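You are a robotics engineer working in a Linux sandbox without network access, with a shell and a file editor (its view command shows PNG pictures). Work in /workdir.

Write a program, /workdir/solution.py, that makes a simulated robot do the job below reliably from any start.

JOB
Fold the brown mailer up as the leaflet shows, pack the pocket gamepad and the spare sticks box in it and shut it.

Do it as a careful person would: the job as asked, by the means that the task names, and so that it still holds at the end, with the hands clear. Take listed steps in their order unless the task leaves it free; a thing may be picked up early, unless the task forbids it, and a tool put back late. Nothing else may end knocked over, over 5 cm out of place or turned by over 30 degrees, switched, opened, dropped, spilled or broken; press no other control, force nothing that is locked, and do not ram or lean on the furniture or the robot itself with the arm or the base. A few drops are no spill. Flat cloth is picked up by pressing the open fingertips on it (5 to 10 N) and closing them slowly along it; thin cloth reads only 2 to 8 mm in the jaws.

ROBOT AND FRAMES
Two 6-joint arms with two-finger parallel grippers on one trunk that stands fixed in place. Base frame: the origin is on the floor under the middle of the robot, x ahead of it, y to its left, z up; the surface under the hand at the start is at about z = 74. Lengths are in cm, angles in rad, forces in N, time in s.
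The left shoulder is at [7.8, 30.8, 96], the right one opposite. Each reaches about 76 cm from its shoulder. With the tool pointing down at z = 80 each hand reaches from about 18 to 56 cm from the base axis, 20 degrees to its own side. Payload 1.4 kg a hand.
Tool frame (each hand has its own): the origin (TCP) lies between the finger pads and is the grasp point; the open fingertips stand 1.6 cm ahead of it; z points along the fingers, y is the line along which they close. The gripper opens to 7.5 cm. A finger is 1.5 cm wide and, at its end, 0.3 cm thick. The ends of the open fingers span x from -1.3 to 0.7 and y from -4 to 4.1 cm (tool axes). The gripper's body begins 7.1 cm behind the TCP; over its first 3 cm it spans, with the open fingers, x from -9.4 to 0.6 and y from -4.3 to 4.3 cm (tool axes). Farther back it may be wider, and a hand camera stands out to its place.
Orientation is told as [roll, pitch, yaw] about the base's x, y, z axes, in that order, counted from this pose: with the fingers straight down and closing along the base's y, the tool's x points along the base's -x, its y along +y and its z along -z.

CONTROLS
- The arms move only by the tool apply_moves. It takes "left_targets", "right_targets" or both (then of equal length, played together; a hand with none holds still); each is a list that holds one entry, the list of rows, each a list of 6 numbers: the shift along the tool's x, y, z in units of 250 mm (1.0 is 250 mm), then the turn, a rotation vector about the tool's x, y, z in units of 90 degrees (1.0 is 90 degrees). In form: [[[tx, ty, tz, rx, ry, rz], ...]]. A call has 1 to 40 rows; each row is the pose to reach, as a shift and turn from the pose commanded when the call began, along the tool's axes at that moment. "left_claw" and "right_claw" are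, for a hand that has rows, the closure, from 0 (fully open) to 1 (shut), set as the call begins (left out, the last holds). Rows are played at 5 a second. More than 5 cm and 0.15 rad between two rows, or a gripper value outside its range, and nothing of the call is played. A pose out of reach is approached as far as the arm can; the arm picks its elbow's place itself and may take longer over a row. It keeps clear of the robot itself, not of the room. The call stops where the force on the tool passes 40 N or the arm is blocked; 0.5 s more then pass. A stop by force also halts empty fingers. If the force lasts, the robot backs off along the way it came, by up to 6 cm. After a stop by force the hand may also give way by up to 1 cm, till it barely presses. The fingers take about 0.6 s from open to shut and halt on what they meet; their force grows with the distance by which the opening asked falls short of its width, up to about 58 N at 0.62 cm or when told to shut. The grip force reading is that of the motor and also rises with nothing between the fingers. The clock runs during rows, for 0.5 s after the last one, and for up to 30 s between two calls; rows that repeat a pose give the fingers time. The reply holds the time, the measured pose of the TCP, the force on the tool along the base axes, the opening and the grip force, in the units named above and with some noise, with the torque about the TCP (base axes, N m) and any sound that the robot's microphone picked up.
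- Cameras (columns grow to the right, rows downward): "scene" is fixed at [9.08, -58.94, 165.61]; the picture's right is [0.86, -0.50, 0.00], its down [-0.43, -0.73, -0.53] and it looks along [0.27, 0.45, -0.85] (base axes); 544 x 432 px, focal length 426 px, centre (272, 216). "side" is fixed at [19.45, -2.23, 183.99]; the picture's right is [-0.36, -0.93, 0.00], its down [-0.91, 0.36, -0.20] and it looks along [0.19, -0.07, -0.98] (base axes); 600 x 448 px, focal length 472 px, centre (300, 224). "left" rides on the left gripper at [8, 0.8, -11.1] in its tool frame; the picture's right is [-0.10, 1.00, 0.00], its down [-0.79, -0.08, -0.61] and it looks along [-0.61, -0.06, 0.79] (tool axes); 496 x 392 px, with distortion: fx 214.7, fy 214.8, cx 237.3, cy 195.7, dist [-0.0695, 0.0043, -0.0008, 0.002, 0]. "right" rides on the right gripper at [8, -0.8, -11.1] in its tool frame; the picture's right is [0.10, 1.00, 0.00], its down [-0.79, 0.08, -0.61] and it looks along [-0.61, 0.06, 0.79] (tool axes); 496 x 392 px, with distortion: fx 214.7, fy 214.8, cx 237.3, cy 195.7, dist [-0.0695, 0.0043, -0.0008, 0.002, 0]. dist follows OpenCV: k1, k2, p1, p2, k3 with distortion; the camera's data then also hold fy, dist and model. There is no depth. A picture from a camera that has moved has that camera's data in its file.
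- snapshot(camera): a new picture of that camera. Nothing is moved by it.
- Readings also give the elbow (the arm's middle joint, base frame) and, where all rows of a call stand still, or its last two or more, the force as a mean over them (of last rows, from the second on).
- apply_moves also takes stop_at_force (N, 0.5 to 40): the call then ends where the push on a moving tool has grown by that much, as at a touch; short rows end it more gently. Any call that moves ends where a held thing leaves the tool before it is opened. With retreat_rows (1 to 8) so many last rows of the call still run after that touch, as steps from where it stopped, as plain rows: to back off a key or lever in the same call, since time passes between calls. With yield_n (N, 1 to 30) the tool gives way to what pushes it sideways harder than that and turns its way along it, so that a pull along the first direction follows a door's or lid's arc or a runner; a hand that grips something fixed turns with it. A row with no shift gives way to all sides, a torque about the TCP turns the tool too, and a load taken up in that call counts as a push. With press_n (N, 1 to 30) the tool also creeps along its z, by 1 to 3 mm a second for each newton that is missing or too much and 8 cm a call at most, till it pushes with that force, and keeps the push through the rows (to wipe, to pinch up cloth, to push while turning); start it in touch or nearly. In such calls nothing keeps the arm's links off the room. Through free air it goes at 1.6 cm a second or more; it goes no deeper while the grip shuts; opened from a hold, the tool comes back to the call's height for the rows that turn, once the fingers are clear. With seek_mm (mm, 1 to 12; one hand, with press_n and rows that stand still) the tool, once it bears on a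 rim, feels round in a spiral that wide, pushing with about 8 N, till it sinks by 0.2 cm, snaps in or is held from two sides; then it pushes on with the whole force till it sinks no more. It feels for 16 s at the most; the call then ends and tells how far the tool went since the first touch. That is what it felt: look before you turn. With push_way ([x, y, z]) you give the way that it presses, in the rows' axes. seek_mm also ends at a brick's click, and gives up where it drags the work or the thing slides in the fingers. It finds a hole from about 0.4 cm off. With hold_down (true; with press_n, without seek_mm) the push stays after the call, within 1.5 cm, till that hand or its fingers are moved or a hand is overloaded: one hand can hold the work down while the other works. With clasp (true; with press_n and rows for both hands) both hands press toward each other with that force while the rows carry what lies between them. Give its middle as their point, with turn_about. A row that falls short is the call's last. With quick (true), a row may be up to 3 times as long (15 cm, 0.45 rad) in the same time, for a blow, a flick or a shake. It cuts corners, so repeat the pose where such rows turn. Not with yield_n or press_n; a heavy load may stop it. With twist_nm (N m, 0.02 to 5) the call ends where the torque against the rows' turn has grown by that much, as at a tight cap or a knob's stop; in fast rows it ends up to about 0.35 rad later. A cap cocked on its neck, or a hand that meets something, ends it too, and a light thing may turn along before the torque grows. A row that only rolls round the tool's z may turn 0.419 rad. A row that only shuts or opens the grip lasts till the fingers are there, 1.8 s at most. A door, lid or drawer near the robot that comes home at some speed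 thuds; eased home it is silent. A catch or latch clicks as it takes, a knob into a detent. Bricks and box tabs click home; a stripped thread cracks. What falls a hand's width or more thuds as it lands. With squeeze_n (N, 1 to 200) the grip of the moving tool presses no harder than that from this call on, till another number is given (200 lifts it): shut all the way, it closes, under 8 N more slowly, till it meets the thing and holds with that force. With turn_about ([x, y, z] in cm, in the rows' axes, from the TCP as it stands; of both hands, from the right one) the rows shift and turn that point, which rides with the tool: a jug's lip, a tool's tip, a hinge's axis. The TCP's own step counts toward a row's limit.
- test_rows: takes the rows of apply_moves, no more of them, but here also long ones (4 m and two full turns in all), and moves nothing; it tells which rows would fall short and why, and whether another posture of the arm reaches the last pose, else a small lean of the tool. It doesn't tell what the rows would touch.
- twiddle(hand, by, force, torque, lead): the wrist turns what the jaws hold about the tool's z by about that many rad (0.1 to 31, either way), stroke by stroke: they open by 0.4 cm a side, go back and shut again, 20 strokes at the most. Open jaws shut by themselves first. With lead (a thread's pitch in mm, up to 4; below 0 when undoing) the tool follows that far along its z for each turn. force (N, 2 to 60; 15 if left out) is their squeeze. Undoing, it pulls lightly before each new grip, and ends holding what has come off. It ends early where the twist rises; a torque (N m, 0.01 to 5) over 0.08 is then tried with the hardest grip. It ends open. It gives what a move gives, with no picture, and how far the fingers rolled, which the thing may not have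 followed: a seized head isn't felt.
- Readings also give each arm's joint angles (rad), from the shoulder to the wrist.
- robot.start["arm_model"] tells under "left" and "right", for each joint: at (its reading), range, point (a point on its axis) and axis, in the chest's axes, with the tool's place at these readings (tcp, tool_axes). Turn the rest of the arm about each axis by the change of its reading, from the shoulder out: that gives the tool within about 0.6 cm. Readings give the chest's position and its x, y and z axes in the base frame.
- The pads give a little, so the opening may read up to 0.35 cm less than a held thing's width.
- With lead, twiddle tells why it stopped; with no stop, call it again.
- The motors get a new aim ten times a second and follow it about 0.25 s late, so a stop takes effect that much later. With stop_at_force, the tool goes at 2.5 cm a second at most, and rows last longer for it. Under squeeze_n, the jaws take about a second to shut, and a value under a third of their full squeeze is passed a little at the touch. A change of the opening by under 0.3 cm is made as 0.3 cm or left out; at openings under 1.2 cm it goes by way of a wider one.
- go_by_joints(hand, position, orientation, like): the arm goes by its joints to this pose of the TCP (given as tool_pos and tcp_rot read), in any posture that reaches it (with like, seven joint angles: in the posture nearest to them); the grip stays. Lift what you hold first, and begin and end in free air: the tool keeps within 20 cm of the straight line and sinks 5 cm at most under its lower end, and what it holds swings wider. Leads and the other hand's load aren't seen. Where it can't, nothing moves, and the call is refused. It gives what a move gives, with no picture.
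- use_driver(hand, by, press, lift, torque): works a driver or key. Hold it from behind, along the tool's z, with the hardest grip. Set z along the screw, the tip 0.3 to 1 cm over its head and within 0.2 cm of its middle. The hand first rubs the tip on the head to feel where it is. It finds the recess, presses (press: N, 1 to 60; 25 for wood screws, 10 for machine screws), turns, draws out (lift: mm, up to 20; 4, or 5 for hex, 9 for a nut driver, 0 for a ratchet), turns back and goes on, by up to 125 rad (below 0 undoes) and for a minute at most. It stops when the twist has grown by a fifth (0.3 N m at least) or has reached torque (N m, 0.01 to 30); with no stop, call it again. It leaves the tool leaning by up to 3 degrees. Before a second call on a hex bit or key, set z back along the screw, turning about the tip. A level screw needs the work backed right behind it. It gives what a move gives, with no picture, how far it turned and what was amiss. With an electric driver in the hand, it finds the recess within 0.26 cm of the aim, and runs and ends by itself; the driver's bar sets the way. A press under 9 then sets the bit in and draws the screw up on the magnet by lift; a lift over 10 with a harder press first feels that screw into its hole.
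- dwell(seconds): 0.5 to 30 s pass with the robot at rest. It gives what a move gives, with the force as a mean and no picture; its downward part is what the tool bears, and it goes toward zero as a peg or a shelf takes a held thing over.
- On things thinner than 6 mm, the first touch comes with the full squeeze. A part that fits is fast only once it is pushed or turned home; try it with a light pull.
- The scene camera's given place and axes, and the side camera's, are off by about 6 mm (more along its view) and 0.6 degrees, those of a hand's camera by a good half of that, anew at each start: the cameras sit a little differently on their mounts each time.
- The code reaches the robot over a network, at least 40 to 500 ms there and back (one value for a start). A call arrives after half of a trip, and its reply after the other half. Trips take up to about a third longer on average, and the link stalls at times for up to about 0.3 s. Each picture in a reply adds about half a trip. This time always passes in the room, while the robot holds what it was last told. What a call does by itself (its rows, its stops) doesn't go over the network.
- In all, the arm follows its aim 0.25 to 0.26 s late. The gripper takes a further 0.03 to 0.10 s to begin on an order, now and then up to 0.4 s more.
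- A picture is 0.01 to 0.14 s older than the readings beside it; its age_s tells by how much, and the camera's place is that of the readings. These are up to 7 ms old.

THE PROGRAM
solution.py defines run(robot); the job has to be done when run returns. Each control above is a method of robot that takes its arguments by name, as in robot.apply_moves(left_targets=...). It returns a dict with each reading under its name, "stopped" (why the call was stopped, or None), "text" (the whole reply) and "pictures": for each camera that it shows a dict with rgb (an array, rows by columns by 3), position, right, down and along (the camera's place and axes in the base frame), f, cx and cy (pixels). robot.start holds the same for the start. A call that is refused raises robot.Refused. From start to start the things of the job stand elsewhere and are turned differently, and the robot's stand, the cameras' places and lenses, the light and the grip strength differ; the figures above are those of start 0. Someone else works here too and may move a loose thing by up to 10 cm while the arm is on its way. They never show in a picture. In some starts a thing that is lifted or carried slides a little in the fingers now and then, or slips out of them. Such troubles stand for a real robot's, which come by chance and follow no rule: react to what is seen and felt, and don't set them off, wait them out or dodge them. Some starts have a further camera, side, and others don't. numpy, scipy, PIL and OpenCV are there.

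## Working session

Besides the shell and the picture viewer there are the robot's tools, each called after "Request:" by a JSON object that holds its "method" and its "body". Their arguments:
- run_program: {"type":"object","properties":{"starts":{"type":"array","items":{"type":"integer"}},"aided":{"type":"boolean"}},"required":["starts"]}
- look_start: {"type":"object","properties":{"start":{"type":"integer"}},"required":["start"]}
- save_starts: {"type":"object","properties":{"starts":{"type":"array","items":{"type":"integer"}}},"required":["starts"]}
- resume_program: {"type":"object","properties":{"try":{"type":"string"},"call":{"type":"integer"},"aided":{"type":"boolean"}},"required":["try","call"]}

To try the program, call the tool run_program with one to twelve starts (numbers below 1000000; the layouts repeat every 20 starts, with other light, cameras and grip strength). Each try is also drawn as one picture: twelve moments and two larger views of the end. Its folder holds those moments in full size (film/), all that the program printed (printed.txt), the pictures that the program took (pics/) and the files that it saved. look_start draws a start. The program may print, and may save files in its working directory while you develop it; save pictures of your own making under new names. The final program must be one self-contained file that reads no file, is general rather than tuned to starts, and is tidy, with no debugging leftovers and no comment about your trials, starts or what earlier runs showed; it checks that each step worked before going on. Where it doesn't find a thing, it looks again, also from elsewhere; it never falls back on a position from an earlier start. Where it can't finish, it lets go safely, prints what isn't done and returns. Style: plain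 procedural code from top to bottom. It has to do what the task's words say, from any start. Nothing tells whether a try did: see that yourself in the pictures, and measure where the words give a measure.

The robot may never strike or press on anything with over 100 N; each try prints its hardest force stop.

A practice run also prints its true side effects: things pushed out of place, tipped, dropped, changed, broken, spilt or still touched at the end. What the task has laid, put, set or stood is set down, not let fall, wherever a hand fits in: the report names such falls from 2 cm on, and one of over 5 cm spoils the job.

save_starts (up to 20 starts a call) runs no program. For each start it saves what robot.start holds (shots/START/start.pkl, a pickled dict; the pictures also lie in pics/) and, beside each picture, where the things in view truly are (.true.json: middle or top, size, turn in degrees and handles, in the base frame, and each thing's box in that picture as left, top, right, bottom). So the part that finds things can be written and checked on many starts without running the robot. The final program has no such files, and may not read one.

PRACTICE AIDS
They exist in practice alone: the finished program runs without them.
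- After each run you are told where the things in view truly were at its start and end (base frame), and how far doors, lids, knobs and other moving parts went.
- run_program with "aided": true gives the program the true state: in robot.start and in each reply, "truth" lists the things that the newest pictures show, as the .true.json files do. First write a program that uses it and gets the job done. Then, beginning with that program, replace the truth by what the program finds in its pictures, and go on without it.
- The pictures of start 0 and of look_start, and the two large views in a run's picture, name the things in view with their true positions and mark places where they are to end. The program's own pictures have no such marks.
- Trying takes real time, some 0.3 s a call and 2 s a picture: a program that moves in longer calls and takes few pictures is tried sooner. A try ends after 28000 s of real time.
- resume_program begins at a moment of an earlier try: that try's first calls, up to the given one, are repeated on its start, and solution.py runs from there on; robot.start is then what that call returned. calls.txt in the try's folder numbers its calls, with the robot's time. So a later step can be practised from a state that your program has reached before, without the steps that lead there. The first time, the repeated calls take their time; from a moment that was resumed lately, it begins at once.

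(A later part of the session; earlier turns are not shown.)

```bash
cd /workdir; cat src/see.py
```

```text
# Pictures are redrawn as those of an ideal camera with this focal length, centre and size.
FOCAL, CENTRE, SIZE = 215.0, np.array([280.0, 215.0]), (560, 430)
RAYS = np.dstack([(np.stack(np.meshgrid(*map(np.arange, SIZE)), -1) - CENTRE) / FOCAL, np.ones(SIZE[::-1])])
# Views from above cover this part of the table, in cells of half a centimetre.
GRID = np.stack(np.meshgrid(np.arange(8, 80, 0.5), np.arange(-60, 60, 0.5), indexing="ij"), -1)


def project(pts):
    return FOCAL * pts[..., :2] / np.maximum(pts[..., 2:], 0.5) + CENTRE


def sample(image, uv):
    uv = uv.astype(np.float32)
    return cv2.remap(image, uv[..., 0], uv[..., 1], cv2.INTER_LINEAR)


def ramp(x, low, high):
    return np.clip((x - low) / (high - low), 0, 1)


def cover(solids):
    """The pixels that convex solids cover; their corners are given in the camera's frame."""
    mask = np.zeros(SIZE[::-1], np.uint8)
    corners = np.int32(16 * np.clip(project(np.vstack(solids)), -3000, 3000) + 0.5)
    for part in np.split(corners, np.cumsum([len(s) for s in solids[:-1]], dtype=int)):
        cv2.fillConvexPoly(mask, cv2.convexHull(part), 1, shift=4)
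    return mask


def view_of(hand, pic, q, lean, width):
    """Straighten a hand camera's picture and tell its colours apart. warm is 0 on the blue mat and 1 on the brown card; grey
    things have 0.63 and the sticks box has -0.5. clear is what the gripper doesn't hide."""
    x, y = RAYS[..., 0], RAYS[..., 1]
    k1, k2, p1, p2, k3 = pic.get("dist", np.zeros(5))
    r2 = x * x + y * y
    gain = 1 + r2 * (k1 + r2 * (k2 + r2 * k3))
    u = pic["f"] * (x * gain + 2 * p1 * x * y + p2 * (r2 + 2 * x * x)) + pic["cx"] - 0.5
    v = pic.get("fy", pic["f"]) * (y * gain + p1 * (r2 + 2 * y * y) + 2 * p2 * x * y) + pic["cy"] - 0.5
    rgb = cv2.remap(pic["rgb"], np.float32(u), np.float32(v), cv2.INTER_CUBIC, borderMode=cv2.BORDER_REPLICATE)
    S["mount"].setdefault(hand, inv(fk(hand, q)[0]) @ pose(pic["position"], square(np.array([pic["right"], pic["down"], pic["along"]]).T)))
    finger = np.array([(0.6, 0, 1.6), (-0.5, 0, 1.6), (0.6, 0.8, -1), (0.6, 2.7, -5), (0.6, 2.7, -7), (0.6, 0, -7), (-9, 0, -6), (-6, 0, -5)])
    body = [(x, y, z) for x in (-9, 0.6) for y in (-4.5, 4.5) for z in (-5.7, -12)]
    own = cover([carry(inv(S["mount"][hand]), p) for p in (body, finger + [0, width / 2, 0], finger * [1, -1, 1] - [0, width / 2, 0])])
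    clear = (u > 0) & (v > 0) & (u < pic["rgb"].shape[1] - 1) & (v < pic["rgb"].shape[0] - 1) & (cv2.dilate(own, np.ones((7, 7))) == 0)
    r, g, b = cv2.split(cv2.GaussianBlur(np.float32(rgb), (0, 0), 0.7) + 8)
    full = np.where(r > 255, np.maximum(r, 0.9 * g * g / b), r)  # what red would read if it weren't overexposed
    warm = np.log(full / b)
    blue = (warm < -0.2) & (g > 60) & clear
    if blue.sum() > 3000:
        S["tint"][hand] = np.median(warm[blue]), np.median(g[blue])
    return dict(hand=hand, q=q, lean=lean, rgb=rgb, red=r, clear=np.float32(clear),
                warm=np.float32((warm - S["tint"][hand][0]) / 0.92), bright=np.float32(g / S["tint"][hand][1]))


def photos(hands):
    """A picture from each of these hands, once they have come to rest."""
    S["reply"] = S["robot"].dwell(seconds=0.5)
    return [view_of(h, S["robot"].snapshot(camera=h)["pictures"][h], joints(h), leaning(h), opening(h)) for h in hands]


def eye(view):
    """Where the camera truly was."""
    return true_pose(view["hand"], view["q"], view["lean"]) @ S["mount"][view["hand"]]


def on_mat(view):
    """The pixels that look down on the mat."""
    camera = eye(view)
    rays = RAYS @ camera[:3, :3].T
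    hits = camera[:2, 3] + rays[..., :2] * (TABLE - camera[2, 3]) / np.minimum(rays[..., 2:], -1e-3)
    return np.all((hits > GRID[S["mat"]].min(0) - 0.5) & (hits < GRID[S["mat"]].max(0) + 0.5), -1)


def evidence(view, name):
    """For each pixel, 1 where it shows a thing of this colour, -1 where it shows something else, and 0 where it can't tell."""
    warm = view["warm"]
    grey = ramp(warm, 0.35, 0.5) * ramp(warm, 0.85, 0.75)
    known = view["clear"] * (1 - cv2.erode(grey * ramp(view["bright"], 0.7, 0.5), np.ones((3, 3))))
    if name == "card":
        core = cv2.erode(ramp(warm, 0.78, 0.88) * ramp(warm, 1.45, 1.3), np.ones((2, 2)))
        like = cv2.dilate(core, np.ones((6, 6)), anchor=(2, 2)) * ramp(warm, 0.3, 0.65)
    elif name == "mat":
        like = ramp(warm, 0.4, 0.2)
    elif name == "gamepad":
        like = cv2.dilate(cv2.erode(grey, np.ones((5, 5))), np.ones((7, 7))) * ramp(warm, 0.15, 0.45)
    else:
        like = cv2.morphologyEx(ramp(warm, -0.13, -0.3), cv2.MORPH_CLOSE, np.ones((7, 7)))
    if name in THINGS:
        known = known * on_mat(view)
    elif S["loaded"]:
        known = known * (1 - cover([carry(inv(eye(view)) @ flat_pose(*S["box"]), LOAD)]))
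    return np.float32((2 * like - 1) * known)


def from_above(view, name, height):
    """A picture's evidence for a colour, laid on the level plane at this height. What is seen at a slant counts less."""
    camera = eye(view)
    rays = np.dstack([GRID, np.full(GRID.shape[:2], TABLE + height)]) - camera[:3, 3]
    steep = np.float32(ramp(-rays[..., 2] / np.linalg.norm(rays, axis=-1), 0.3, 0.5))
    return steep * sample(evidence(view, name), project(rays @ camera[:3, :3]))


def footprint(outlines, place, grow=0.0, origin=GRID[0, 0], shape=GRID.shape[:2]):
    """The cells that these outlines cover when they lie at (x, y, yaw), widened by grow."""
    mask = np.zeros(shape, np.uint8)
    for outline in outlines:
        cells = 2 * (np.array(outline) @ rot("z", place[2])[:2, :2].T + place[:2] - origin)
        cv2.fillPoly(mask, [np.int32(np.round(16 * cells[:, ::-1]))], 1, shift=4)
    return widened(mask > 0, grow)


def distance_to(cells):
    return cv2.distanceTransform(np.uint8(~cells), cv2.DIST_L2, 5) / 2


def widened(cells, by):
    return distance_to(cells) <= by


def best_match(views, name, height, outlines, yaws, rim, allowed=True):
    """Where from above these outlines are best filled with a colour that is missing on a rim round them; and how well, up to 1."""
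    layers = np.array([from_above(v, name, height) for v in views])
    n = int(2 * (np.linalg.norm(np.vstack(outlines), axis=1).max() + rim)) + 1
    padded = np.pad(layers.sum(0) / np.maximum(abs(layers).sum(0), 1), n)
    found = []
    for yaw in yaws:
        inner, outer = [footprint(outlines, np.array([0, 0, yaw]), grow, np.full(2, -n / 2), (2 * n + 1,) * 2) for grow in (0, rim)]
        template = np.float32(inner / inner.sum() - (outer & ~inner) / (outer & ~inner).sum()) / 2
        _, score, _, (j, i) = cv2.minMaxLoc(cv2.matchTemplate(padded, template, cv2.TM_CCORR) * np.float32(allowed))
        found.append((score, *GRID[i, j], yaw))
    return np.array(max(found)[1:]), max(found)[0]


def silhouette_fit(views, name, solids, guess, steps, scans={}):
    """Change the numbers that solids takes till its outline agrees best with the pictures. scans gives for some of them
    values to try first. Also tells the share of the outline's seen area that has the colour, less the rest."""
    seen = [(inv(eye(v)), evidence(v, name)) for v in views]

    def tally(x, layer=lambda e: e):
        parts = solids(x)
        return sum(cv2.sumElems(cv2.copyTo(layer(e), cover([carry(back, p) for p in parts])))[0] for back, e in seen)

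    def score(x):
        return tally(x) - 2 * np.sum(((x - guess) / steps) ** 2) ** 0.5

    x, best = guess, score(guess)
    for size in (1, 0.5, 0.25, 0.12, 0.06):
        for sweep in range(12):
            before = best
            for k, step in enumerate(np.diag(steps)):
                scan = scans.get(k, []) if sweep == 1 and size > 0.4 else []
                for trial in [x + size * step, x - size * step] + [x + step * (value - x[k]) / steps[k] for value in scan]:
                    value = score(trial)
                    if value > best:
                        x, best = trial, value
            if best <= before and sweep > 0:
                break
    return x, tally(x) / max(tally(x, abs), 1)


def find_thing(name, views, near=None, floor=0.0):
    """A thing's place (x, y, yaw) on the mat or near a place, or None."""
    outline, height = THINGS[name]["outline"], THINGS[name]["height"]
    allowed = S["table"] if near is None else np.linalg.norm(GRID - near[:2], axis=-1) < 14
    place, score = best_match(views, name, floor + 0.8 * height, [outline], range(0, 180, 10), 1.5, allowed)
    if score < (0.55 if near is None else 0.45):
        return None
    views = sorted(views, key=lambda v: -np.sum(from_above(v, name, floor + height)[footprint([outline], place)]))[:3]
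    body = prism(outline, floor, floor + height)
    place, share = silhouette_fit(views, name, lambda x: [carry(flat_pose(*x), body)], place, np.array([0.6, 0.6, 6]))
    return place if share > 0.5 else None


def find_mailer(views, names):
    """Fit the mailer's place and the angles of these creases. Tells how well that agrees with the pictures, up to 1."""
    slabs = {n: prism(p[3], 0, CARD) for n, p in PANELS.items()}

    def solids(x):
        F, B = frames({**S["angles"], **dict(zip(names, np.clip(x[3:], least, most)))}), flat_pose(*x[:3])
        return [carry(B @ F[n], slab) for n, slab in slabs.items()]

    least = [-40 if n == "lid" else 0 for n in names]
    most = [{"oute": 90, "wing": 125}.get(n[:4], 100) for n in names]
    guess = np.r_[S["box"], [S["angles"][n] for n in names]]
    scans = {3 + k: range(low, 105, 10) for k, low in enumerate(least)}
    x, share = silhouette_fit(views, "card", solids, guess, np.r_[1, 1, 3, [8] * len(names)], scans)
    S["box"] = x[:3]
    S["angles"].update(zip(names, np.clip(x[3:], least, most)))
    S["angles"].update(back=S["angles"]["back"] + S["angles"]["floor"], floor=0.0)  # the next push lays the floor down
    return share


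def map_table(views):
    """Note where the mat is free or lies under the flat blank, how far it spreads, and where on it no big thing stands."""
    mat = np.max([from_above(v, "mat", 0) for v in views], 0) > 0.5
    free = widened(~widened(~mat, 1), 1) | footprint(BLANK, S["box"], 1)
    labels = cv2.connectedComponents(np.uint8(free))[1]
    S["free"] = labels == np.bincount(labels[free]).argmax()
    S["mat"] = np.outer(np.maximum.accumulate(S["free"].sum(1) > 100), S["free"].sum(0) > 20)
    S["table"] = S["mat"] & ~widened(~widened(S["free"] | ~S["mat"], 7.5), 8.5)


def flat_fit(view, seen, reaches=(35, 30, 25, 18, 12, 8, 5, 3, 2, 2, 2)):
    """Draw the flat blank's pose in the camera's frame onto its edges in the picture. Also tells how many edge points agree."""
    warm = ramp(view["warm"], 0.6, 0.85) * ramp(view["red"], 53, 83) * cv2.erode(view["clear"], np.ones((5, 5)))
    blue = ramp(view["warm"], 0.35, 0.12)
    P = np.c_[EDGES[:, :2], np.full(len(EDGES), CARD)]
    N = np.c_[EDGES[:, 2:], np.zeros(len(EDGES))]
    rows = np.arange(len(EDGES))
    for reach in reaches:
        Q = carry(seen, P)
        uv = project(Q)
        t = project(carry(seen, P + 0.1 * np.cross(N, [0, 0, 1]))) - uv
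        n = np.c_[t[:, 1], -t[:, 0]] / (np.linalg.norm(t, axis=1)[:, None] + 1e-9)
        n *= np.sign(np.sum(n * (project(carry(seen, P + 0.1 * N)) - uv), 1))[:, None]
        d = np.arange(-reach - 4, reach + 4.01, 0.5)
        line = uv[:, None] + d[None, :, None] * n[:, None]
        r, w, b = [sample(np.float32(layer), line) for layer in (view["red"], warm, blue)]
        g = (r[:, 7:-9] - r[:, 9:-7]) / (r[:, 4:-12] + 12) * w[:, 3:-13]
        if reach > 4:
            g = g * np.maximum(b[:, 16:], b[:, 12:-4])
        d = d[8:-8]
        k = np.clip(np.argmax(g * np.exp(-0.5 * (d / reach) ** 2), 1), 1, len(d) - 2)
        before, peak, after = g[rows, k - 1], g[rows, k], g[rows, k + 1]
        off = d[k] + 0.25 * np.clip((before - after) / np.minimum(before - 2 * peak + after, -1e-6), -2, 2)
        ok = (peak > 0.06) & (Q[:, 2] > 3)
        J = np.stack([np.sum((project(Q + 1e-3 * dq) - uv) * n, 1) / 1e-3 for dq in [*np.eye(3), *(np.cross(a, Q) for a in np.eye(3))]], 1)
        x = np.zeros(6)
        for _ in range(6):
            weight = ok / (1 + ((off - J @ x) / max(0.5, reach / 4)) ** 2)
            x = np.linalg.solve(J.T @ (weight[:, None] * J) + np.diag([1, 1, 1, 100, 100, 100]) * reach ** 2 / 4, J.T @ (weight * off))
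        seen = pose(x[:3], expm(x[3:])) @ seen
    return seen, np.sum(ok & (np.abs(off - J @ x) < 1))


def tip_pixel(gray, guess):
    x0, y0 = np.int32(guess) - 16
    g = cv2.resize(np.float32(gray[y0:y0 + 36, x0:x0 + 32]), None, fx=6, fy=6, interpolation=cv2.INTER_CUBIC)
    dark, bright = np.percentile(g, 3), np.median(g[:24])
    _, labels, stats, _ = cv2.connectedComponentsWithStats(np.uint8(g < (dark + bright) / 2))
    ys, xs = np.nonzero(labels == 1 + np.argmax(stats[1:, 4]))
    return np.array([x0 + (xs[ys <= ys.min() + 6].mean() + 0.5) / 6, y0 + ys.min() / 6]) - 0.5


def camera_mount(hand, views):
    """The camera's pose on the tool, from where the open fingertips show in its pictures."""
    M = S["mount"][hand]
    gray = np.max([v["rgb"].max(-1) for v in views if v["hand"] == hand], 0)
    A, b = np.zeros((3, 3)), np.zeros(3)
    for tip in ([0.58, 3.93, 1.6], [0.58, -3.93, 1.6]):
        d = M[:3, :3] @ np.r_[(tip_pixel(gray, project(carry(inv(M), tip))) - CENTRE) / FOCAL, 1]
        across = np.eye(3) - np.outer(d, d) / (d @ d)
        A, b = A + across, b + across @ tip
    return pose(np.linalg.solve(A, b), M[:3, :3])


def fit_arms(views, box):
    """Fit both arms' errors and the blank's place to what the hand cameras saw of the flat blank. Gives each view's misfit."""
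    mounts = {h: camera_mount(h, views) for h in HANDS}
    ahead = {h: ik(h, pose((42, 30 * SIDE[h], 88), DOWN))[0] for h in HANDS}
    n = len(ERROR_MEAN)

    def unpack(z):
        errors = {h: ERROR_MEAN + ERROR_SPREAD * z[k * n:k * n + n] for k, h in enumerate(HANDS)}
        return errors, {h: mounts[h] @ pose(p[27:30], expm(np.radians(p[24:27]))) for h, p in errors.items()}, box + z[-3:]

    def misfit(z):
        errors, mount, place = unpack(z)
        out = []
        for v in views:
            h = v["hand"]
            D = inv(true_pose(h, v["q"], v["lean"], errors[h])) @ flat_pose(*place) @ inv(v["seen"]) @ inv(mount[h])
            out.append(np.r_[(carry(D, TIP) - TIP) / 0.06, np.degrees(rotvec(D[:3, :3])) / 0.13] * v["weight"])
        for h, q in ahead.items():  # straight ahead of its shoulder a hand is about where it reads
            out.append((true_pose(h, q, 0.0, errors[h]) - fk(h, q)[0])[:3, 3] / [0.3, 0.2, 0.15])
        return np.concatenate(out)

    z = np.zeros(2 * n + 3)
    prior = np.diag(np.r_[np.ones(2 * n), [0.01] * 3])
    for _ in range(3):
        e = misfit(z)
        J = np.stack([(misfit(z + 0.01 * d) - e) / 0.01 for d in np.eye(len(z))], 1)
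        z = z - np.linalg.solve(J.T @ J + prior, J.T @ e + prior @ z)
    S["errors"], S["mount"], S["box"] = unpack(z)
    return np.sqrt(np.mean(misfit(z)[:-6].reshape(-1, 6) ** 2, 1))
```

```bash
cd /workdir; cat src/dbg.py; cat t/sum.py; cat t/lg.sh; cat t/ed.py; cat st.py; cat mock.py
```

```text
import pickle, base64, zlib, sys
np.set_printoptions(precision=2, suppress=True, linewidth=200)
SHORT = {"front wall": "front", "back wall": "back", "lid": "lid", "tuck flap": "tuck"}
for _n, _k in (("left", "L"), ("right", "R")):
    SHORT.update({_n + " " + a: b + _k for a, b in {"front ear": "front", "back ear": "back", "outer wall": "outer", "wall top": "top", "inner wall": "inner", "lid wing": "wing"}.items()})
D = dict(box=None, angles={}, things={}, snaps=0, stage=0, said={}, file=None, what="", lastbox=None, fixes=0)


def fm(v, n=1):
    return "(" + ",".join("%.*f" % (n, x) for x in v) + ")"


def log(*a):
    if D["file"] is None:
        D["file"] = open("log.txt", "w", buffering=1)
    print(*a, file=D["file"])


def truth_of(r):
    ang, box = {}, None
    for t in r.get("truth") or []:
        if t["name"] == "brown mailer":
            box = np.r_[t["centre"], (t["yaw"] + 270) % 360 - 180, t["tilt"]]
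        elif t["name"][13:] in SHORT and "now" in t:
            ang[SHORT[t["name"][13:]]] = t["now"]
    return box, ang


def note_truth(r):
    box, ang = truth_of(r)
    D["fresh"] = ang
    D["angles"] = {**D["angles"], **ang}
    if box is not None:
        D["box"] = box
    for t in r.get("truth") or []:
        name = {"pocket gamepad": "gamepad", "spare sticks box": "sticks box"}.get(t["name"])
        if name:
            D["things"] = {**D["things"], name: np.array([*t["centre"], t["yaw"], t["tilt"]])}


def state():
    return {k: v for k, v in S.items() if k not in ("robot", "reply", "views")}


def callers(n=2):
    f, who = sys._getframe(2), []
    while f is not None and len(who) < n:
        if f.f_code.co_name not in ("send", "move", "wrapped", "<listcomp>", "<lambda>", "_send", "repeat", "fold"):
            who.append("%s:%d" % (f.f_code.co_name, f.f_lineno))
        f = f.f_back
    return "<".join(who)


def tell(tag, hands):
    r = S["reply"]
    note_truth(r)
    ch = {k: v for k, v in D["angles"].items() if abs(v - D["said"].get(k, 0)) > 1.4}
    D["said"].update(ch)
    moved = ""
    if D["box"] is not None:
        b = D["box"]
        if D["lastbox"] is None or np.any(abs(b - D["lastbox"]) > [0.25, 0.25, 9, 1.0, 1.5]):
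            moved = "BOX%s err%s" % (fm(b[[0, 1, 3, 4]]), fm(S["box"] - b[[0, 1, 3]]))
            D["lastbox"] = b
    for k, v in D["things"].items():
        if np.linalg.norm((v - D["said"].get(k, 0))[:3]) > 0.5:
            moved += " %s%s" % (k[:3].upper(), fm(v))
            D["said"][k] = v
    log("%d %.0f %s" % (S["robot"]._n - 1, r["time_s"], tag), moved, " ".join("%s=%.0f" % kv for kv in sorted(ch.items())), "|",
        *["%s%s off%s F%s%s" % (h[0], fm(tip_at(h)), fm(off_goal(h)), fm(r[h + "_contact_force"], 0), " w%.2f" % r[h + "_opening"]) for h in hands],
        *[l for l in r["text"].split("\n") if "sound" in l or "click" in l or "heard" in l or "out of reach" in l], r["stopped"] or "")


_send, _view_of, _find_mailer, _find_thing, _repeat, _calibrate, _choose, _run, _fit_arms = send, view_of, find_mailer, find_thing, repeat, calibrate, choose_places, run, fit_arms


def send(rows, claws, **options):
    why = _send(rows, claws, **options)
    tell(callers(), list(rows))
    return why


def photos(hands):
    S["reply"] = S["robot"].dwell(seconds=0.5)
    out = []
    for h in hands:
        r = S["robot"].snapshot(camera=h)
        note_truth(r)
        pickle.dump(dict(what=D["what"], who=callers(3), cam=h, pic=r["pictures"][h], q=joints(h), lean=leaning(h), box=D["box"], angles=D["angles"], fresh=D["fresh"], things=D["things"],
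                         t=S["reply"]["time_s"], opening={h: opening(h) for h in HANDS}, S=state()), open("snap%03d.pkl" % D["snaps"], "wb"))
        out.append(dict(view_of(h, r["pictures"][h], joints(h), leaning(h), opening(h)), n=D["snaps"]))
        D["snaps"] += 1
    return out


def find_mailer(views, names):
    share = _find_mailer(views, names)
    txt = "  LOOK %s share %.2f box %s" % ([v["n"] for v in views], share, fm(S["box"]))
    if D["box"] is None:
        log(txt, " ".join("%s=%.0f" % (n, S["angles"][n]) for n in names))
        return share
    e = S["box"] - D["box"][[0, 1, 3]]
    txt += " err " + fm(e, 2) + " " + " ".join("%s=%.0f/%.0f" % (n, S["angles"][n], D["angles"].get(n, -99)) for n in names)
    if SHADOW:
        if np.any(abs(e) > [0.4, 0.4, 2.0]):
            S["box"] = D["box"][[0, 1, 3]]
            txt += " FIXBOX"
        for n, a in D["angles"].items():
            if abs(S["angles"][n] - a) > (3 if n in ("back", "front") else 8):
                S["angles"][n] = a
                txt += " FIX" + n
        share = 1.0
    log(txt)
    return share


def find_thing(name, views, near=None, floor=0.0):
    place = _find_thing(name, views, near, floor)
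    t = D["things"].get(name)
    txt = "  THING %s %s near=%s floor=%.1f -> %s" % (name, [v["n"] for v in views][-3:], near is not None, floor, None if place is None else fm(place))
    if t is not None:
        txt += " true " + fm(t)
        there = abs(t[2] - 74 - floor - 0.9) < 1.0 and (near is None or np.linalg.norm(t[:2] - near[:2]) < (8 if floor else 14))
        if SHADOW and near is not None:
            if there and (place is None or np.linalg.norm(place[:2] - t[:2]) > 0.7):
                place, txt = t[[0, 1, 3]], txt + " FIXTHING"
            elif not there and place is not None:
                place, txt = None, txt + " FIXGHOST"
    log(txt)
    return place


def fit_arms(views, box):
    res = _fit_arms(views, box)
    log("  CAL", len(views), "residual %.2f" % res.max(), fm(S["box"], 2), None if D["box"] is None else fm(S["box"] - D["box"][[0, 1, 3]], 2))
    return res


def calibrate():
    if SAVED is None:
        _calibrate()


def choose_places():
    if "places" not in S:
        S["places"] = _choose()
        log("  PLACES", fm(S["places"][0]), fm(S["places"][1]))
    return S["places"]


def repeat(what, done, step, *args, rests={}):
    if D.get("depth"):
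        log("  NESTED", what, fm(S["box"]))
        print("stage", D["stage"], "re-placed")
        return _repeat(what, done, step, *args, rests=rests)
    D["stage"] += 1
    D["what"] = what
    if D["stage"] < S.get("stage", 0):
        return
    if D["stage"] > STOP:
        raise GiveUp("stop")
    if "views" not in S:
        look()
    S["stage"] = D["stage"]
    pickle.dump(dict(state(), _n=S["robot"]._n - 1, opening={h: opening(h) for h in HANDS}), open("state_%d.pkl" % D["stage"], "wb"))
    log("STAGE", D["stage"], what, "call", S["robot"]._n - 1)
    count = []
    D["depth"] = 1
    _repeat(what, done, lambda *a: (count.append(1), log("  TRY", len(count)), step(*a)), *args, rests=rests)
    D["depth"] = 0
    if len(count) > 1:
        print("stage", D["stage"], what, "took", len(count))


def run(robot):
    if SAVED is not None:
        globals()["begin"] = restore
    note_truth(robot.start)
    _run(robot)
    log("END", S["reply"]["time_s"])


def restore(robot):
    S.update(pressed=None, loaded=False, place=None, adrift=set())
    S.update(pickle.loads(zlib.decompress(base64.b64decode(SAVED))))
    S["angles"].setdefault("floor", 0.0)
    S.update(robot=robot, reply=robot.dwell(seconds=0.5))


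def mark(name):
    pickle.dump(dict(state(), _n=S["robot"]._n - 1, opening={h: opening(h) for h in HANDS}), open("state_%s.pkl" % name, "wb"))
    log("MARK", name, "call", S["robot"]._n - 1)
import sys,glob,re
for d in sorted(glob.glob('/workdir/runs/%03d_start*'%int(sys.argv[1])),key=lambda d:int(d.split('start')[1])):
    L=open(d+'/log.txt').read().split('\n'); st=0; tries={}; worst=(0,''); low=(9,'')
    for l in L:
        if l.startswith('STAGE'): st=int(l.split()[1])
        if l.startswith('  TRY'): tries[st]=tries.get(st,0)+1
        m=re.search(r'LOOK .* share ([\d.]+)',l)
        if m: low=min(low,(float(m[1]),st))
        m=re.search(r'LOOK .* err \(([-\d.]+),([-\d.]+)',l)
        if m: worst=max(worst,(max(abs(float(m[1])),abs(float(m[2]))),st))
    print(d.split('/')[-1],'last stage',st,'retries',{k:v for k,v in tries.items() if v>1},'worst look',worst,'low share',low,L[-2][:12])
#!/bin/bash
# lg.sh RUN START STAGE [grep pattern] 
awk -v s=$3 '/^STAGE/{p=($2==s)} p' /workdir/runs/$(printf %03d $1)_start$2/log.txt | grep -E "${4:-.}" | sed -E 's/ w0.00//g; s/<do_job:[0-9]+//; s/; the comm.*//; s/\(the readings[^)]*\)//; s/^([0-9]+) [0-9]+ /\1 /; s/([(,])-0(\.0)?([,)])/\10\3/g; s/([(,-])0\./\1./g; s/ +/ /g' | cut -c1-${W:-200}
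A,J,E,M,G='/workdir/src/arm.py','/workdir/src/job.py','/workdir/src/see.py','/workdir/src/model.py','/workdir/src/dbg.py'
def sub(f,a,b,n=1):
    s=open(f).read(); assert s.count(a)>=1,(f,a); assert n==0 or s.count(a)==n,(s.count(a),a); open(f,'w').write(s.replace(a,b))
def func(f,name,text):
    """replace a whole top-level function"""
    s=open(f).read(); i=s.index('\ndef %s('%name)+1; j=s.find('\n\n\n',i); j=len(s) if j<0 else j
    open(f,'w').write(s[:i]+text.strip('\n')+(s[j:] if j<len(s) else '\n')) if text else open(f,'w').write(s[:i]+s[j+3:])
import sys,pickle,zlib,base64,glob
if len(sys.argv)<2:
    open('/workdir/src/saved.py','w').write('\n\nSAVED = None\n'); sys.exit()
d=glob.glob('/workdir/runs/%03d_start%s'%(int(sys.argv[1]),sys.argv[2]))[0]
s=pickle.load(open(d+'/state_%s.pkl'%sys.argv[3],'rb'))
open('/workdir/src/saved.py','w').write('\n\nSAVED = "%s"\n'%base64.b64encode(zlib.compress(pickle.dumps(s))).decode())
print(d.split('/')[-1],'call',s['_n'])
import sys; sys.path.insert(0,'/workdir'); import plan
import os,pickle,numpy as np,io,contextlib,inspect,json,types
P=types.ModuleType('P'); src=''.join(open('/workdir/src/%s.py'%f).read() for f in ('arm','model','see','job')); open('/tmp/mocksol.py','w').write(src)
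exec(compile(src,'/tmp/mocksol.py','exec'),P.__dict__); globals().update({k:v for k,v in P.__dict__.items() if k[0]!='_'})
N=int(sys.argv[1]); 
T={}
for c in ('side','scene'):
    for t in json.load(open(f'/workdir/shots/{N}/pics/000_{c}.true.json'))['things']: T[t['name']]=t
BOX=np.array([*T['brown mailer']['centre'][:2],T['brown mailer']['yaw']+90])
ITEMS={k:np.array([*T[n]['centre'][:2],T[n]['yaw']]) for k,n in (('gamepad','pocket gamepad'),('sticks box','spare sticks box'))}
INBOX=set()
ideal={h:[] for h in HANDS}
_jf=P.joints_for
def jf(h,T,q0=None):
    q,m=_jf(h,T,q0)
    if sys._getframe(1).f_code.co_name in('move','jump'): ideal[h].append(q)
    return q,m
P.joints_for=jf
def calibrate():
    S['box']=BOX.copy(); cx=np.mean([ITEMS[k][0] for k in ITEMS]); cy=np.mean([ITEMS[k][1] for k in ITEMS])*0.5+BOX[1]*0.5+2
    S['free']=(abs(GRID[...,0]-cx+5)<22)&(abs(GRID[...,1]-cy)<40); S['table']=S['mat']=S['free']; S['views']=[]
    for h in HANDS: jump(h,beside(h))
P.calibrate=calibrate
_cp=P.choose_places
def cp():
    near,work,busy=_cp()
    if 'W' in os.environ: work=np.array([float(v) for v in os.environ['W'].split(',')]); near[1]=work[1]
    return near,work,busy
P.choose_places=cp
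P.photos=lambda hands:[]
P.find_mailer=lambda v,n:1.0
P.find_thing=lambda name,v,near=None,floor=0:(ITEMS[name].copy() if (name in INBOX)==(floor>0) else None)
_sd=P.set_down
def set_down(hand,w):
    name=S['taken'][1]; _sd(hand,w); print('set',name,ITEMS[name],'->',w[[0,1,3]].round(1)); ITEMS[name]=w[[0,1,3]]
    if w[2]>74.6: INBOX.add(name)
P.set_down=set_down
_take=P.take
def take(name):
    P.MOCK_W=THINGS[name]['width']; h=_take(name); P.MOCK_W=7.0; return h
P.take=take
P.withdraw=lambda:(_ for _ in ()).throw(RuntimeError('withdraw'))
class Mock:
    class Refused(Exception): pass
    def __init__(s):
        s.r0=pickle.load(open('/workdir/shots/12/start.pkl','rb')); s._n=1; s.t=0
        s.q={h:np.array(s.r0[h+'_joint angles'])[JOINTS] for h in HANDS}; s.open={h:7.5 for h in HANDS}; s.trace=[]; s.real=[]
        s.now=dict(s.q); s.start=dict(s.r0); s.was={h:False for h in HANDS}
    def extra(s):
        f=sys._getframe(2); who=[]
        while f and len(who)<3:
            if f.f_code.co_filename.endswith('mocksol.py') and f.f_code.co_name not in ('send','move','<listcomp>','repeat','fold','do_job','run'): who.append('%s:%d'%(f.f_code.co_name,f.f_lineno))
            f=f.f_back
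        return dict(holder=S['holder'],box=np.array(S['box']),angles=dict(S['angles']),who='<'.join(who),items={k:v.copy() for k,v in ITEMS.items() if k not in INBOX and not (S['taken'] and S['taken'][1]==k)},pushing={h:np.linalg.norm(S['goal'][h][6:9])>0 or s.was[h] for h in HANDS})
    def reply(s):
        s.was={h:np.linalg.norm(S['goal'][h][6:9])>0 for h in HANDS}
        r=dict(s.r0); r.update(time_s=s.t,text='',stopped=None); s._n+=1; s.t+=0.3
        for h in HANDS: r[h+'_joint angles']=np.insert(s.now[h],2,0); r[h+'_opening']=s.open[h]
        return r
    def flush(s,ex):
        n=max(len(v) for v in ideal.values())
        for i in range(n):
            for h in HANDS:
                if i<len(ideal[h]): s.now[h]=ideal[h][i]
            s.real.append((s._n,dict(s.now),dict(s.open),ex))
        for h in HANDS: ideal[h].clear()
    def apply_moves(s,**a):
        rows={}; ex=s.extra()
        for h in HANDS:
            if h+'_claw' in a: s.open[h]=max(0.2,7.5*(1-a[h+"_claw"])) if a.get("squeeze_n",200)>100 or a[h+"_claw"]<1 else getattr(P,"MOCK_W",7.0) if 'latch' not in ex['who'] else 0.9
            if h+'_targets' in a:
                T0=fk(h,s.q[h])[0]; rows[h]=[]; q=s.q[h]
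                for r in a[h+'_targets'][0]:
                    q,m=ik(h,T0@pose(np.array(r[:3])*25,expm(np.array(r[3:])*np.pi/2)),q); rows[h].append(q)
        for i in range(len(next(iter(rows.values())))):
            for h in rows: s.q[h]=rows[h][i]
            s.t+=0.2; s.trace.append((s._n,dict(s.q),dict(s.open),ex))
        s.t+=0.5; s.flush(ex)
        return s.reply()
    def go_by_joints(s,hand,position,orientation,like):
        ex=s.extra(); s.q[hand]=np.array(like)[JOINTS]; s.t+=1.5; s.trace.append((s._n,dict(s.q),dict(s.open),ex)); s.flush(ex); return s.reply()
    def dwell(s,seconds): s.t+=seconds; return s.reply()
P.where=lambda h:true_pose(h,joints(h))
m=Mock(); P.begin(m)
try: P.do_job()
except Exception as e: print('EXC',repr(e),repr(e.__context__),m.real[-1][3]['who'])
print('layout',N,'mock: time %.0f calls %d'%(m.t,m._n))
import geo,lib0
lib0.S.update(S); cards={}; bad={}
def note(key,d,*w):
    if d<bad.get(key,(9,))[0]: bad[key]=(round(float(d),1),*map(str,w))
ONLY=sys.argv[2].split(',') if len(sys.argv)>2 else ['']
for (n,q,op,ex) in m.trace[::2]:
    if not any(o in ex['who'] for o in ONLY): continue
    n=ex['who']; C={h:geo.cloud(h,q[h],op[h]) for h in HANDS}
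    for h in HANDS:
        d,k=geo.trunk_gap(C[h])
        if d<1.4: note((n,h+' trunk'),d,k)
    d,a,b=geo.arm_gap(C['left'],C['right'])
    if d<1.5: note((n,'cmd arms'),d,a,b)
for n,q,op,ex in m.real:
    if not any(o in ex['who'] for o in ONLY): continue
    n=ex['who']; T={h:true_pose(h,q[h]) for h in HANDS}; C={h:geo.cloud(h,q[h],op[h],T[h]) for h in HANDS}
    key=(tuple(ex['box']),tuple(sorted(ex['angles'].items())))
    if key not in cards: lib0.S['box']=ex['box']; cards[key]=plan.card(ex['angles'])
    for h in HANDS:
        A=C[h]; z=carry(inv(T[h]),A[0])[:,2]; k=z<-1.2
        if n.split(':')[0] in ('travel','take','put_in','set_down','look','locate','hold'):
            if ex['pushing'][h] or ex['holder']==h or n.startswith('hold'): k=z<-6.5
            d,a,b=geo.arm_gap((A[0][k],A[1][k]),cards[key])
            if d<0.7: note((n,h+' card'),d,a,b)
        for name,pl in ex['items'].items():
            if 'take' in n or 'set_down' in n: continue
            p=carry(inv(flat_pose(*pl)),A[0]); L=6 if name=='gamepad' else 3.5
            d=np.linalg.norm(np.maximum(abs(p)-[L,2.5,2],0),axis=1)
            if d.min()<1: note((n,h+' '+name),d.min(),A[1][d.argmin()])
        k=z<-3; i=np.argmin(A[0][k,2])
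        if A[0][k,2][i]<75.0: note((n,h+' table'),A[0][k,2][i]-74,A[1][k][i])
for k,v in sorted(bad.items()): print('  NEAR',*k,*v)
```

```bash
cd /workdir; ls runs | tail -12; W=200 t/lg.sh 74 36 15 | head -40;  W=200 t/lg.sh 74 36 16 | head -60; cat runs/074_start36/printed.txt; cat t/x1.py
```

```text
073_start6
073_start8
073_start9
074_start20
074_start22
074_start25
074_start27
074_start29
074_start35
074_start36
074_start37
075_start20
STAGE 15 pack the gamepad call 309
 THING gamepad [51, 52] near=True floor=0.3 -> None true (57.1,39.0,74.8,-34.0,.0)
 TRY 1
 THING gamepad [51, 52] near=False floor=0.0 -> None true (57.1,39.0,74.8,-34.0,.0)
310 travel:719<locate:801 | l(9.7,25.8,14.9) off(-.2,.1,-.1) F(-6,1,-2) w7.50 r(9.0,-25.3,14.9) off(-.1,.0,-.1) F(-6,-1,-1) w3.04 
 THING gamepad [53, 54] near=False floor=0.0 -> None true (57.1,39.0,74.8,-34.0,.0)
314 travel:719<locate:801 | l(7.0,29.6,11.9) off(.0,-.1,-.1) F(3,-1,1) w7.50 r(7.5,-29.2,11.6) off(-.5,.1,-.4) F(-4,0,0) w3.04 
 THING gamepad [55, 56] near=False floor=0.0 -> None true (57.1,39.0,74.8,-34.0,.0)
318 travel:719<locate:801 | l(-2.0,31.1,17.1) off(-.1,.0,.1) F(6,1,1) w7.50 r(-1.4,-32.0,17.1) off(-.3,-.1,.1) F(5,0,1) w3.04 
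 THING gamepad [57, 58] near=False floor=0.0 -> (56.7,39.2,141.0) true (57.1,39.0,74.8,-34.0,.0)
322 travel:719<take:829 | r(-1.8,-23.2,15.0) off(0,-.2,0) F(5,1,0) w3.04 
323 take:832<put_in:895 | l(20.3,36.1,7.3) off(.8,.1,-.1) F(-7,-1,1) w7.50 
324 take:834<put_in:895 | l(19.6,35.9,4.6) off(.0,-.1,.1) F(-7,0,1) w7.50 
 THING gamepad [59] near=True floor=0.0 -> (57.1,39.1,146.0) true (57.1,39.0,74.8,-34.0,.0)
327 take:842<put_in:895 | l(19.6,36.0,.4) off(-.4,.1,-.2) F(5,1,4) w7.50 
328 take:845<put_in:895 | l(19.6,35.9,.3) off(-.3,.1,-.3) F(-2,-1,1) w5.12 
329 take:849<put_in:895 GAM(56.9,39.0,75.9,-34.0,.0) | l(19.6,36.1,1.5) off(-.4,.2,-.6) F(10,1,-2) w5.02 
330 put_in:898 GAM(37.4,3.1,82.9,-88.0,10.0) | l(-.9,1.0,8.4) off(-.4,.3,-.4) F(-2,6,0) w5.02 
331 set_down:856<put_in:900 GAM(39.3,2.8,77.3,-88.0,10.0) | l(.9,.6,2.7) off(.1,-.1,-.1) F(1,0,1) w5.02 
332 set_down:858<put_in:900 GAM(39.4,3.3,75.6,-89.0,9.0) lid=1 | l(1.0,1.1,1.1) off(-.2,.3,-.2) F(1,-2,1) w5.01 
333 set_down:862<put_in:900 GAM(39.7,3.2,75.1,-88.0,.0) | l(1.5,.7,1.2) off(.3,.0,-.1) F(-1,1,-2) w5.61 
334 set_down:863<put_in:900 | l(-.6,.5,10.3) off(.2,-.2,.2) F(0,0,-2) w5.61 
335 travel:719<look:785 | l(-1.4,22.1,14.8) off(-.1,.1,-.2) F(-2,0,-1) w5.61 r(-2.0,-23.0,15.0) off(-.2,-.1,0) F(2,0,1) w3.04 
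 LOOK [60, 61] share 0.98 box (38.5,2.5,1.8) err (.16,.11,-.19) lid=0/1
 THING gamepad [60, 61] near=True floor=0.3 -> (39.9,3.4,90.0) true (39.7,3.2,75.1,-88.0,.0)
STAGE 16 pack the sticks box call 338
 THING sticks box [60, 61] near=True floor=2.0 -> None true (58.4,-20.0,75.0,-87.0,.0)
 TRY 1
 THING sticks box [60, 61] near=False floor=0.0 -> None true (58.4,-20.0,75.0,-87.0,.0)
339 travel:719<locate:801 | l(9.6,25.8,14.8) off(-.2,.1,-.2) F(-7,1,-2) w5.61 r(9.1,-25.3,14.9) off(-.1,0,-.1) F(-7,-1,-2) w3.04 
 THING sticks box [62, 63] near=False floor=0.0 -> (58.4,-20.0,92.3) true (58.4,-20.0,75.0,-87.0,.0)
343 travel:719<take:829 | l(-1.2,22.1,15.1) off(.1,.1,.1) F(4,0,1) w5.61 
344 take:832<put_in:895 | r(19.4,-22.9,7.5) off(.2,.2,.0) F(-9,-3,0) w7.49 
345 take:834<put_in:895 | r(18.7,-23.1,3.8) off(-.5,.0,-.6) F(3,1,0) w7.49 
 THING sticks box [64] near=True floor=0.0 -> (59.0,-19.7,92.3) true (58.4,-20.0,75.0,-87.0,.0)
349 let_go:744<withdraw:1286 | r(18.4,-23.2,4.4) off(-.4,0,-.0) F(-1,-1,0) w7.49 
351 travel:719<look:785 | l(-1.3,22.1,15.1) off(.0,.0,.1) F(1,0,-1) w5.61 r(-1.7,-22.9,15.0) off(.0,.0,.0) F(3,0,1) w7.49 
 LOOK [65, 66] share 0.98 box (38.4,2.5,1.4) err (.10,.11,-.55) lid=0/1
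 THING sticks box [65, 66] near=True floor=2.0 -> None true (58.4,-20.0,75.0,-87.0,.0)
 TRY 2
 THING sticks box [65, 66] near=False floor=0.0 -> None true (58.4,-20.0,75.0,-87.0,.0)
355 travel:719<locate:801 | l(9.5,25.6,14.9) off(-.1,-.2,-.1) F(-6,1,-1) w5.61 r(9.3,-25.3,15.0) off(-.1,-.1,0) F(-7,-2,-1) w7.49 
 THING sticks box [67, 68] near=False floor=0.0 -> (58.5,-20.1,91.5) true (58.4,-20.0,75.0,-87.0,.0)
359 travel:719<take:829 | l(-1.2,22.1,14.8) off(.2,.1,-.2) F(4,0,1) w5.61 
360 take:832<put_in:895 | r(19.5,-23.1,7.4) off(.0,.1,0) F(-9,-2,-1) w7.49 
361 take:834<put_in:895 | r(19.2,-23.1,4.5) off(-.3,.1,.0) F(-8,-2,1) w7.49 
 THING sticks box [69] near=True floor=0.0 -> (58.9,-19.7,92.6) true (58.4,-20.0,75.0,-87.0,.0)
365 let_go:744<withdraw:1286 | r(19.4,-23.1,5.4) off(.1,0,.9) F(1,0,1) w7.49 
367 travel:719<look:785 | l(-1.4,22.1,14.7) off(.1,.0,-.3) F(0,0,1) w5.61 r(-1.3,-22.9,15.1) off(.3,.0,.1) F(3,0,1) w7.49 
 LOOK [70, 71] share 0.98 box (38.4,2.6,1.6) err (.10,.17,-.37) lid=0/1
 THING sticks box [70, 71] near=True floor=2.0 -> None true (58.4,-20.0,75.0,-87.0,.0)
 TRY 3
 THING sticks box [70, 71] near=False floor=0.0 -> None true (58.4,-20.0,75.0,-87.0,.0)
371 travel:719<locate:801 | l(9.5,25.5,14.9) off(-.2,-.3,-.1) F(-8,0,-1) w5.61 r(9.2,-25.2,14.8) off(-.1,.0,-.2) F(-5,-1,-2) w7.49 
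 THING sticks box [72, 73] near=False floor=0.0 -> (58.4,-20.1,93.0) true (58.4,-20.0,75.0,-87.0,.0)
375 travel:719<take:829 | l(-1.2,22.1,15.2) off(.2,.1,.2) F(5,0,1) w5.61 
376 take:832<put_in:895 | r(19.5,-22.9,7.5) off(.2,.3,.1) F(-9,-3,-2) w7.49 
377 take:834<put_in:895 | r(19.2,-22.8,4.4) off(-.2,.4,0) F(-8,-2,0) w7.49 
 THING sticks box [74] near=True floor=0.0 -> (58.9,-19.5,92.9) true (58.4,-20.0,75.0,-87.0,.0)
381 let_go:744<withdraw:1286 | r(18.8,-22.8,3.7) off(-.5,.0,-.7) F(-7,-2,1) w7.49 
383 travel:719<look:785 | l(-1.3,22.1,15.1) off(.0,.1,.1) F(2,0,0) w5.61 r(-1.6,-23.0,15.1) off(.0,0,.1) F(4,0,1) w7.49 
 LOOK [75, 76] share 0.98 box (38.4,2.6,2.0) err (.10,.17,-.01) lid=0/1
 THING sticks box [75, 76] near=True floor=2.0 -> None true (58.4,-20.0,75.0,-87.0,.0)
 TRY 4
 THING sticks box [75, 76] near=False floor=0.0 -> None true (58.4,-20.0,75.0,-87.0,.0)
387 travel:719<locate:801 | l(9.8,25.6,14.9) off(-.1,0,-.1) F(-6,1,-2) w5.61 r(9.1,-25.4,15.0) off(0,-.0,0) F(-5,-2,-1) w7.49 
 THING sticks box [77, 78] near=False floor=0.0 -> (58.5,-20.0,93.0) true (58.4,-20.0,75.0,-87.0,.0)
391 travel:719<take:829 | l(-1.2,22.0,15.2) off(.1,-.1,.2) F(4,0,0) w5.61 
392 take:832<put_in:895 | r(19.6,-23.0,7.6) off(.3,.3,.2) F(-1,0,0) w7.49 
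393 take:834<put_in:895 | r(19.1,-23.1,4.1) off(-.3,.1,-.3) F(-8,-2,0) w7.49 
 THING sticks box [79] near=True floor=0.0 -> (59.0,-19.7,93.0) true (58.4,-20.0,75.0,-87.0,.0)
397 let_go:744<withdraw:1286 | r(18.5,-23.3,4.1) off(-.6,-.1,-.4) F(-2,0,-1) w7.49 
399 travel:719<look:785 | l(-1.2,22.1,15.2) off(.1,.0,.2) F(0,1,0) w5.61 r(-1.8,-23.0,15.0) off(.0,.0,.0) F(4,1,2) w7.49 
 LOOK [80, 81] share 0.98 box (38.5,2.7,2.2) err (.16,.30,.17) lid=-0/1
 THING sticks box [80, 81] near=True floor=2.0 -> None true (58.4,-20.0,75.0,-87.0,.0)
 TRY 5
 THING sticks box [80, 81] near=False floor=0.0 -> None true (58.4,-20.0,75.0,-87.0,.0)
403 travel:719<locate:801 | l(9.7,25.6,14.9) off(-.3,-.1,-.1) F(-7,0,-2) w5.61 r(8.9,-25.4,14.9) off(-.2,-.1,-.1) F(-5,-1,-2) w7.49 
 THING sticks box [82, 83] near=False floor=0.0 -> (58.3,-20.1,91.5) true (58.4,-20.0,75.0,-87.0,.0)
407 travel:719<take:829 | l(-1.3,22.0,15.3) off(-.1,0,.3) F(4,0,1) w5.61 
408 take:832<put_in:895 | r(19.3,-23.5,7.6) off(.3,.1,.2) F(-9,-3,-1) w7.49 
409 take:834<put_in:895 | r(18.6,-23.4,4.5) off(-.4,.1,.1) F(-4,-1,0) w7.49 
 THING sticks box [84] near=True floor=0.0 -> (58.9,-19.7,92.6) true (58.4,-20.0,75.0,-87.0,.0)
413 let_go:744<withdraw:1286 | r(18.2,-23.6,4.2) off(-.6,-.1,-.3) F(-1,0,0) w7.49 
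415 travel:719<look:785 | l(-1.3,22.0,15.2) off(-.2,-.1,.2) F(-1,0,-1) w5.61 r(-1.8,-22.9,15.1) off(.1,.0,.1) F(3,0,1) w7.49 
stage 3 bring the mailer within reach took 2
stage 6 bring the mailer within reach took 2
stage 7 lift the front wall took 2
pack the sticks box: the right hand can't reach [ 59. -20.  78.]; trying again
pack the sticks box: the right hand can't reach [ 59. -20.  78.]; trying again
pack the sticks box: the right hand can't reach [ 59. -20.  78.]; trying again
pack the sticks box: the right hand can't reach [ 59. -20.  78.]; trying again
pack the sticks box: the right hand can't reach [ 59. -20.  78.]; trying again
pack the sticks box: the right hand can't reach [ 59. -20.  78.]; trying again
The job isn't done: couldn't pack the sticks box


def run(robot):
    def go(tag, **k):
        r = robot.apply_moves(left_targets=[[[0] * 6] * k.pop("n", 3)], **k)
        print(tag, r["left_opening"], r["left_grip_force"], r["stopped"], r["text"][-150:].replace("\n", " ") if "heard" in r["text"] else "")
    print("start", robot.start["left_opening"], robot.start["left_grip_force"])
    go("sq4", left_claw=1.0, squeeze_n=4)
    go("sq4 again", left_claw=1.0, squeeze_n=4)
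    go("sq4 0.99", left_claw=0.99, squeeze_n=4)
    go("sq4 0.94", left_claw=0.94, squeeze_n=4)
    for k in range(3):
        go("full", left_claw=1.0, squeeze_n=200, n=4)
        go("sq4", left_claw=1.0, squeeze_n=4)
    for w in (0.8, 0.85, 0.9, 0.95, 1.0):
        go("full", left_claw=1.0, squeeze_n=200, n=4)
        go("w%.2f" % w, left_claw=1 - w / 7.5, squeeze_n=200, n=4)
```

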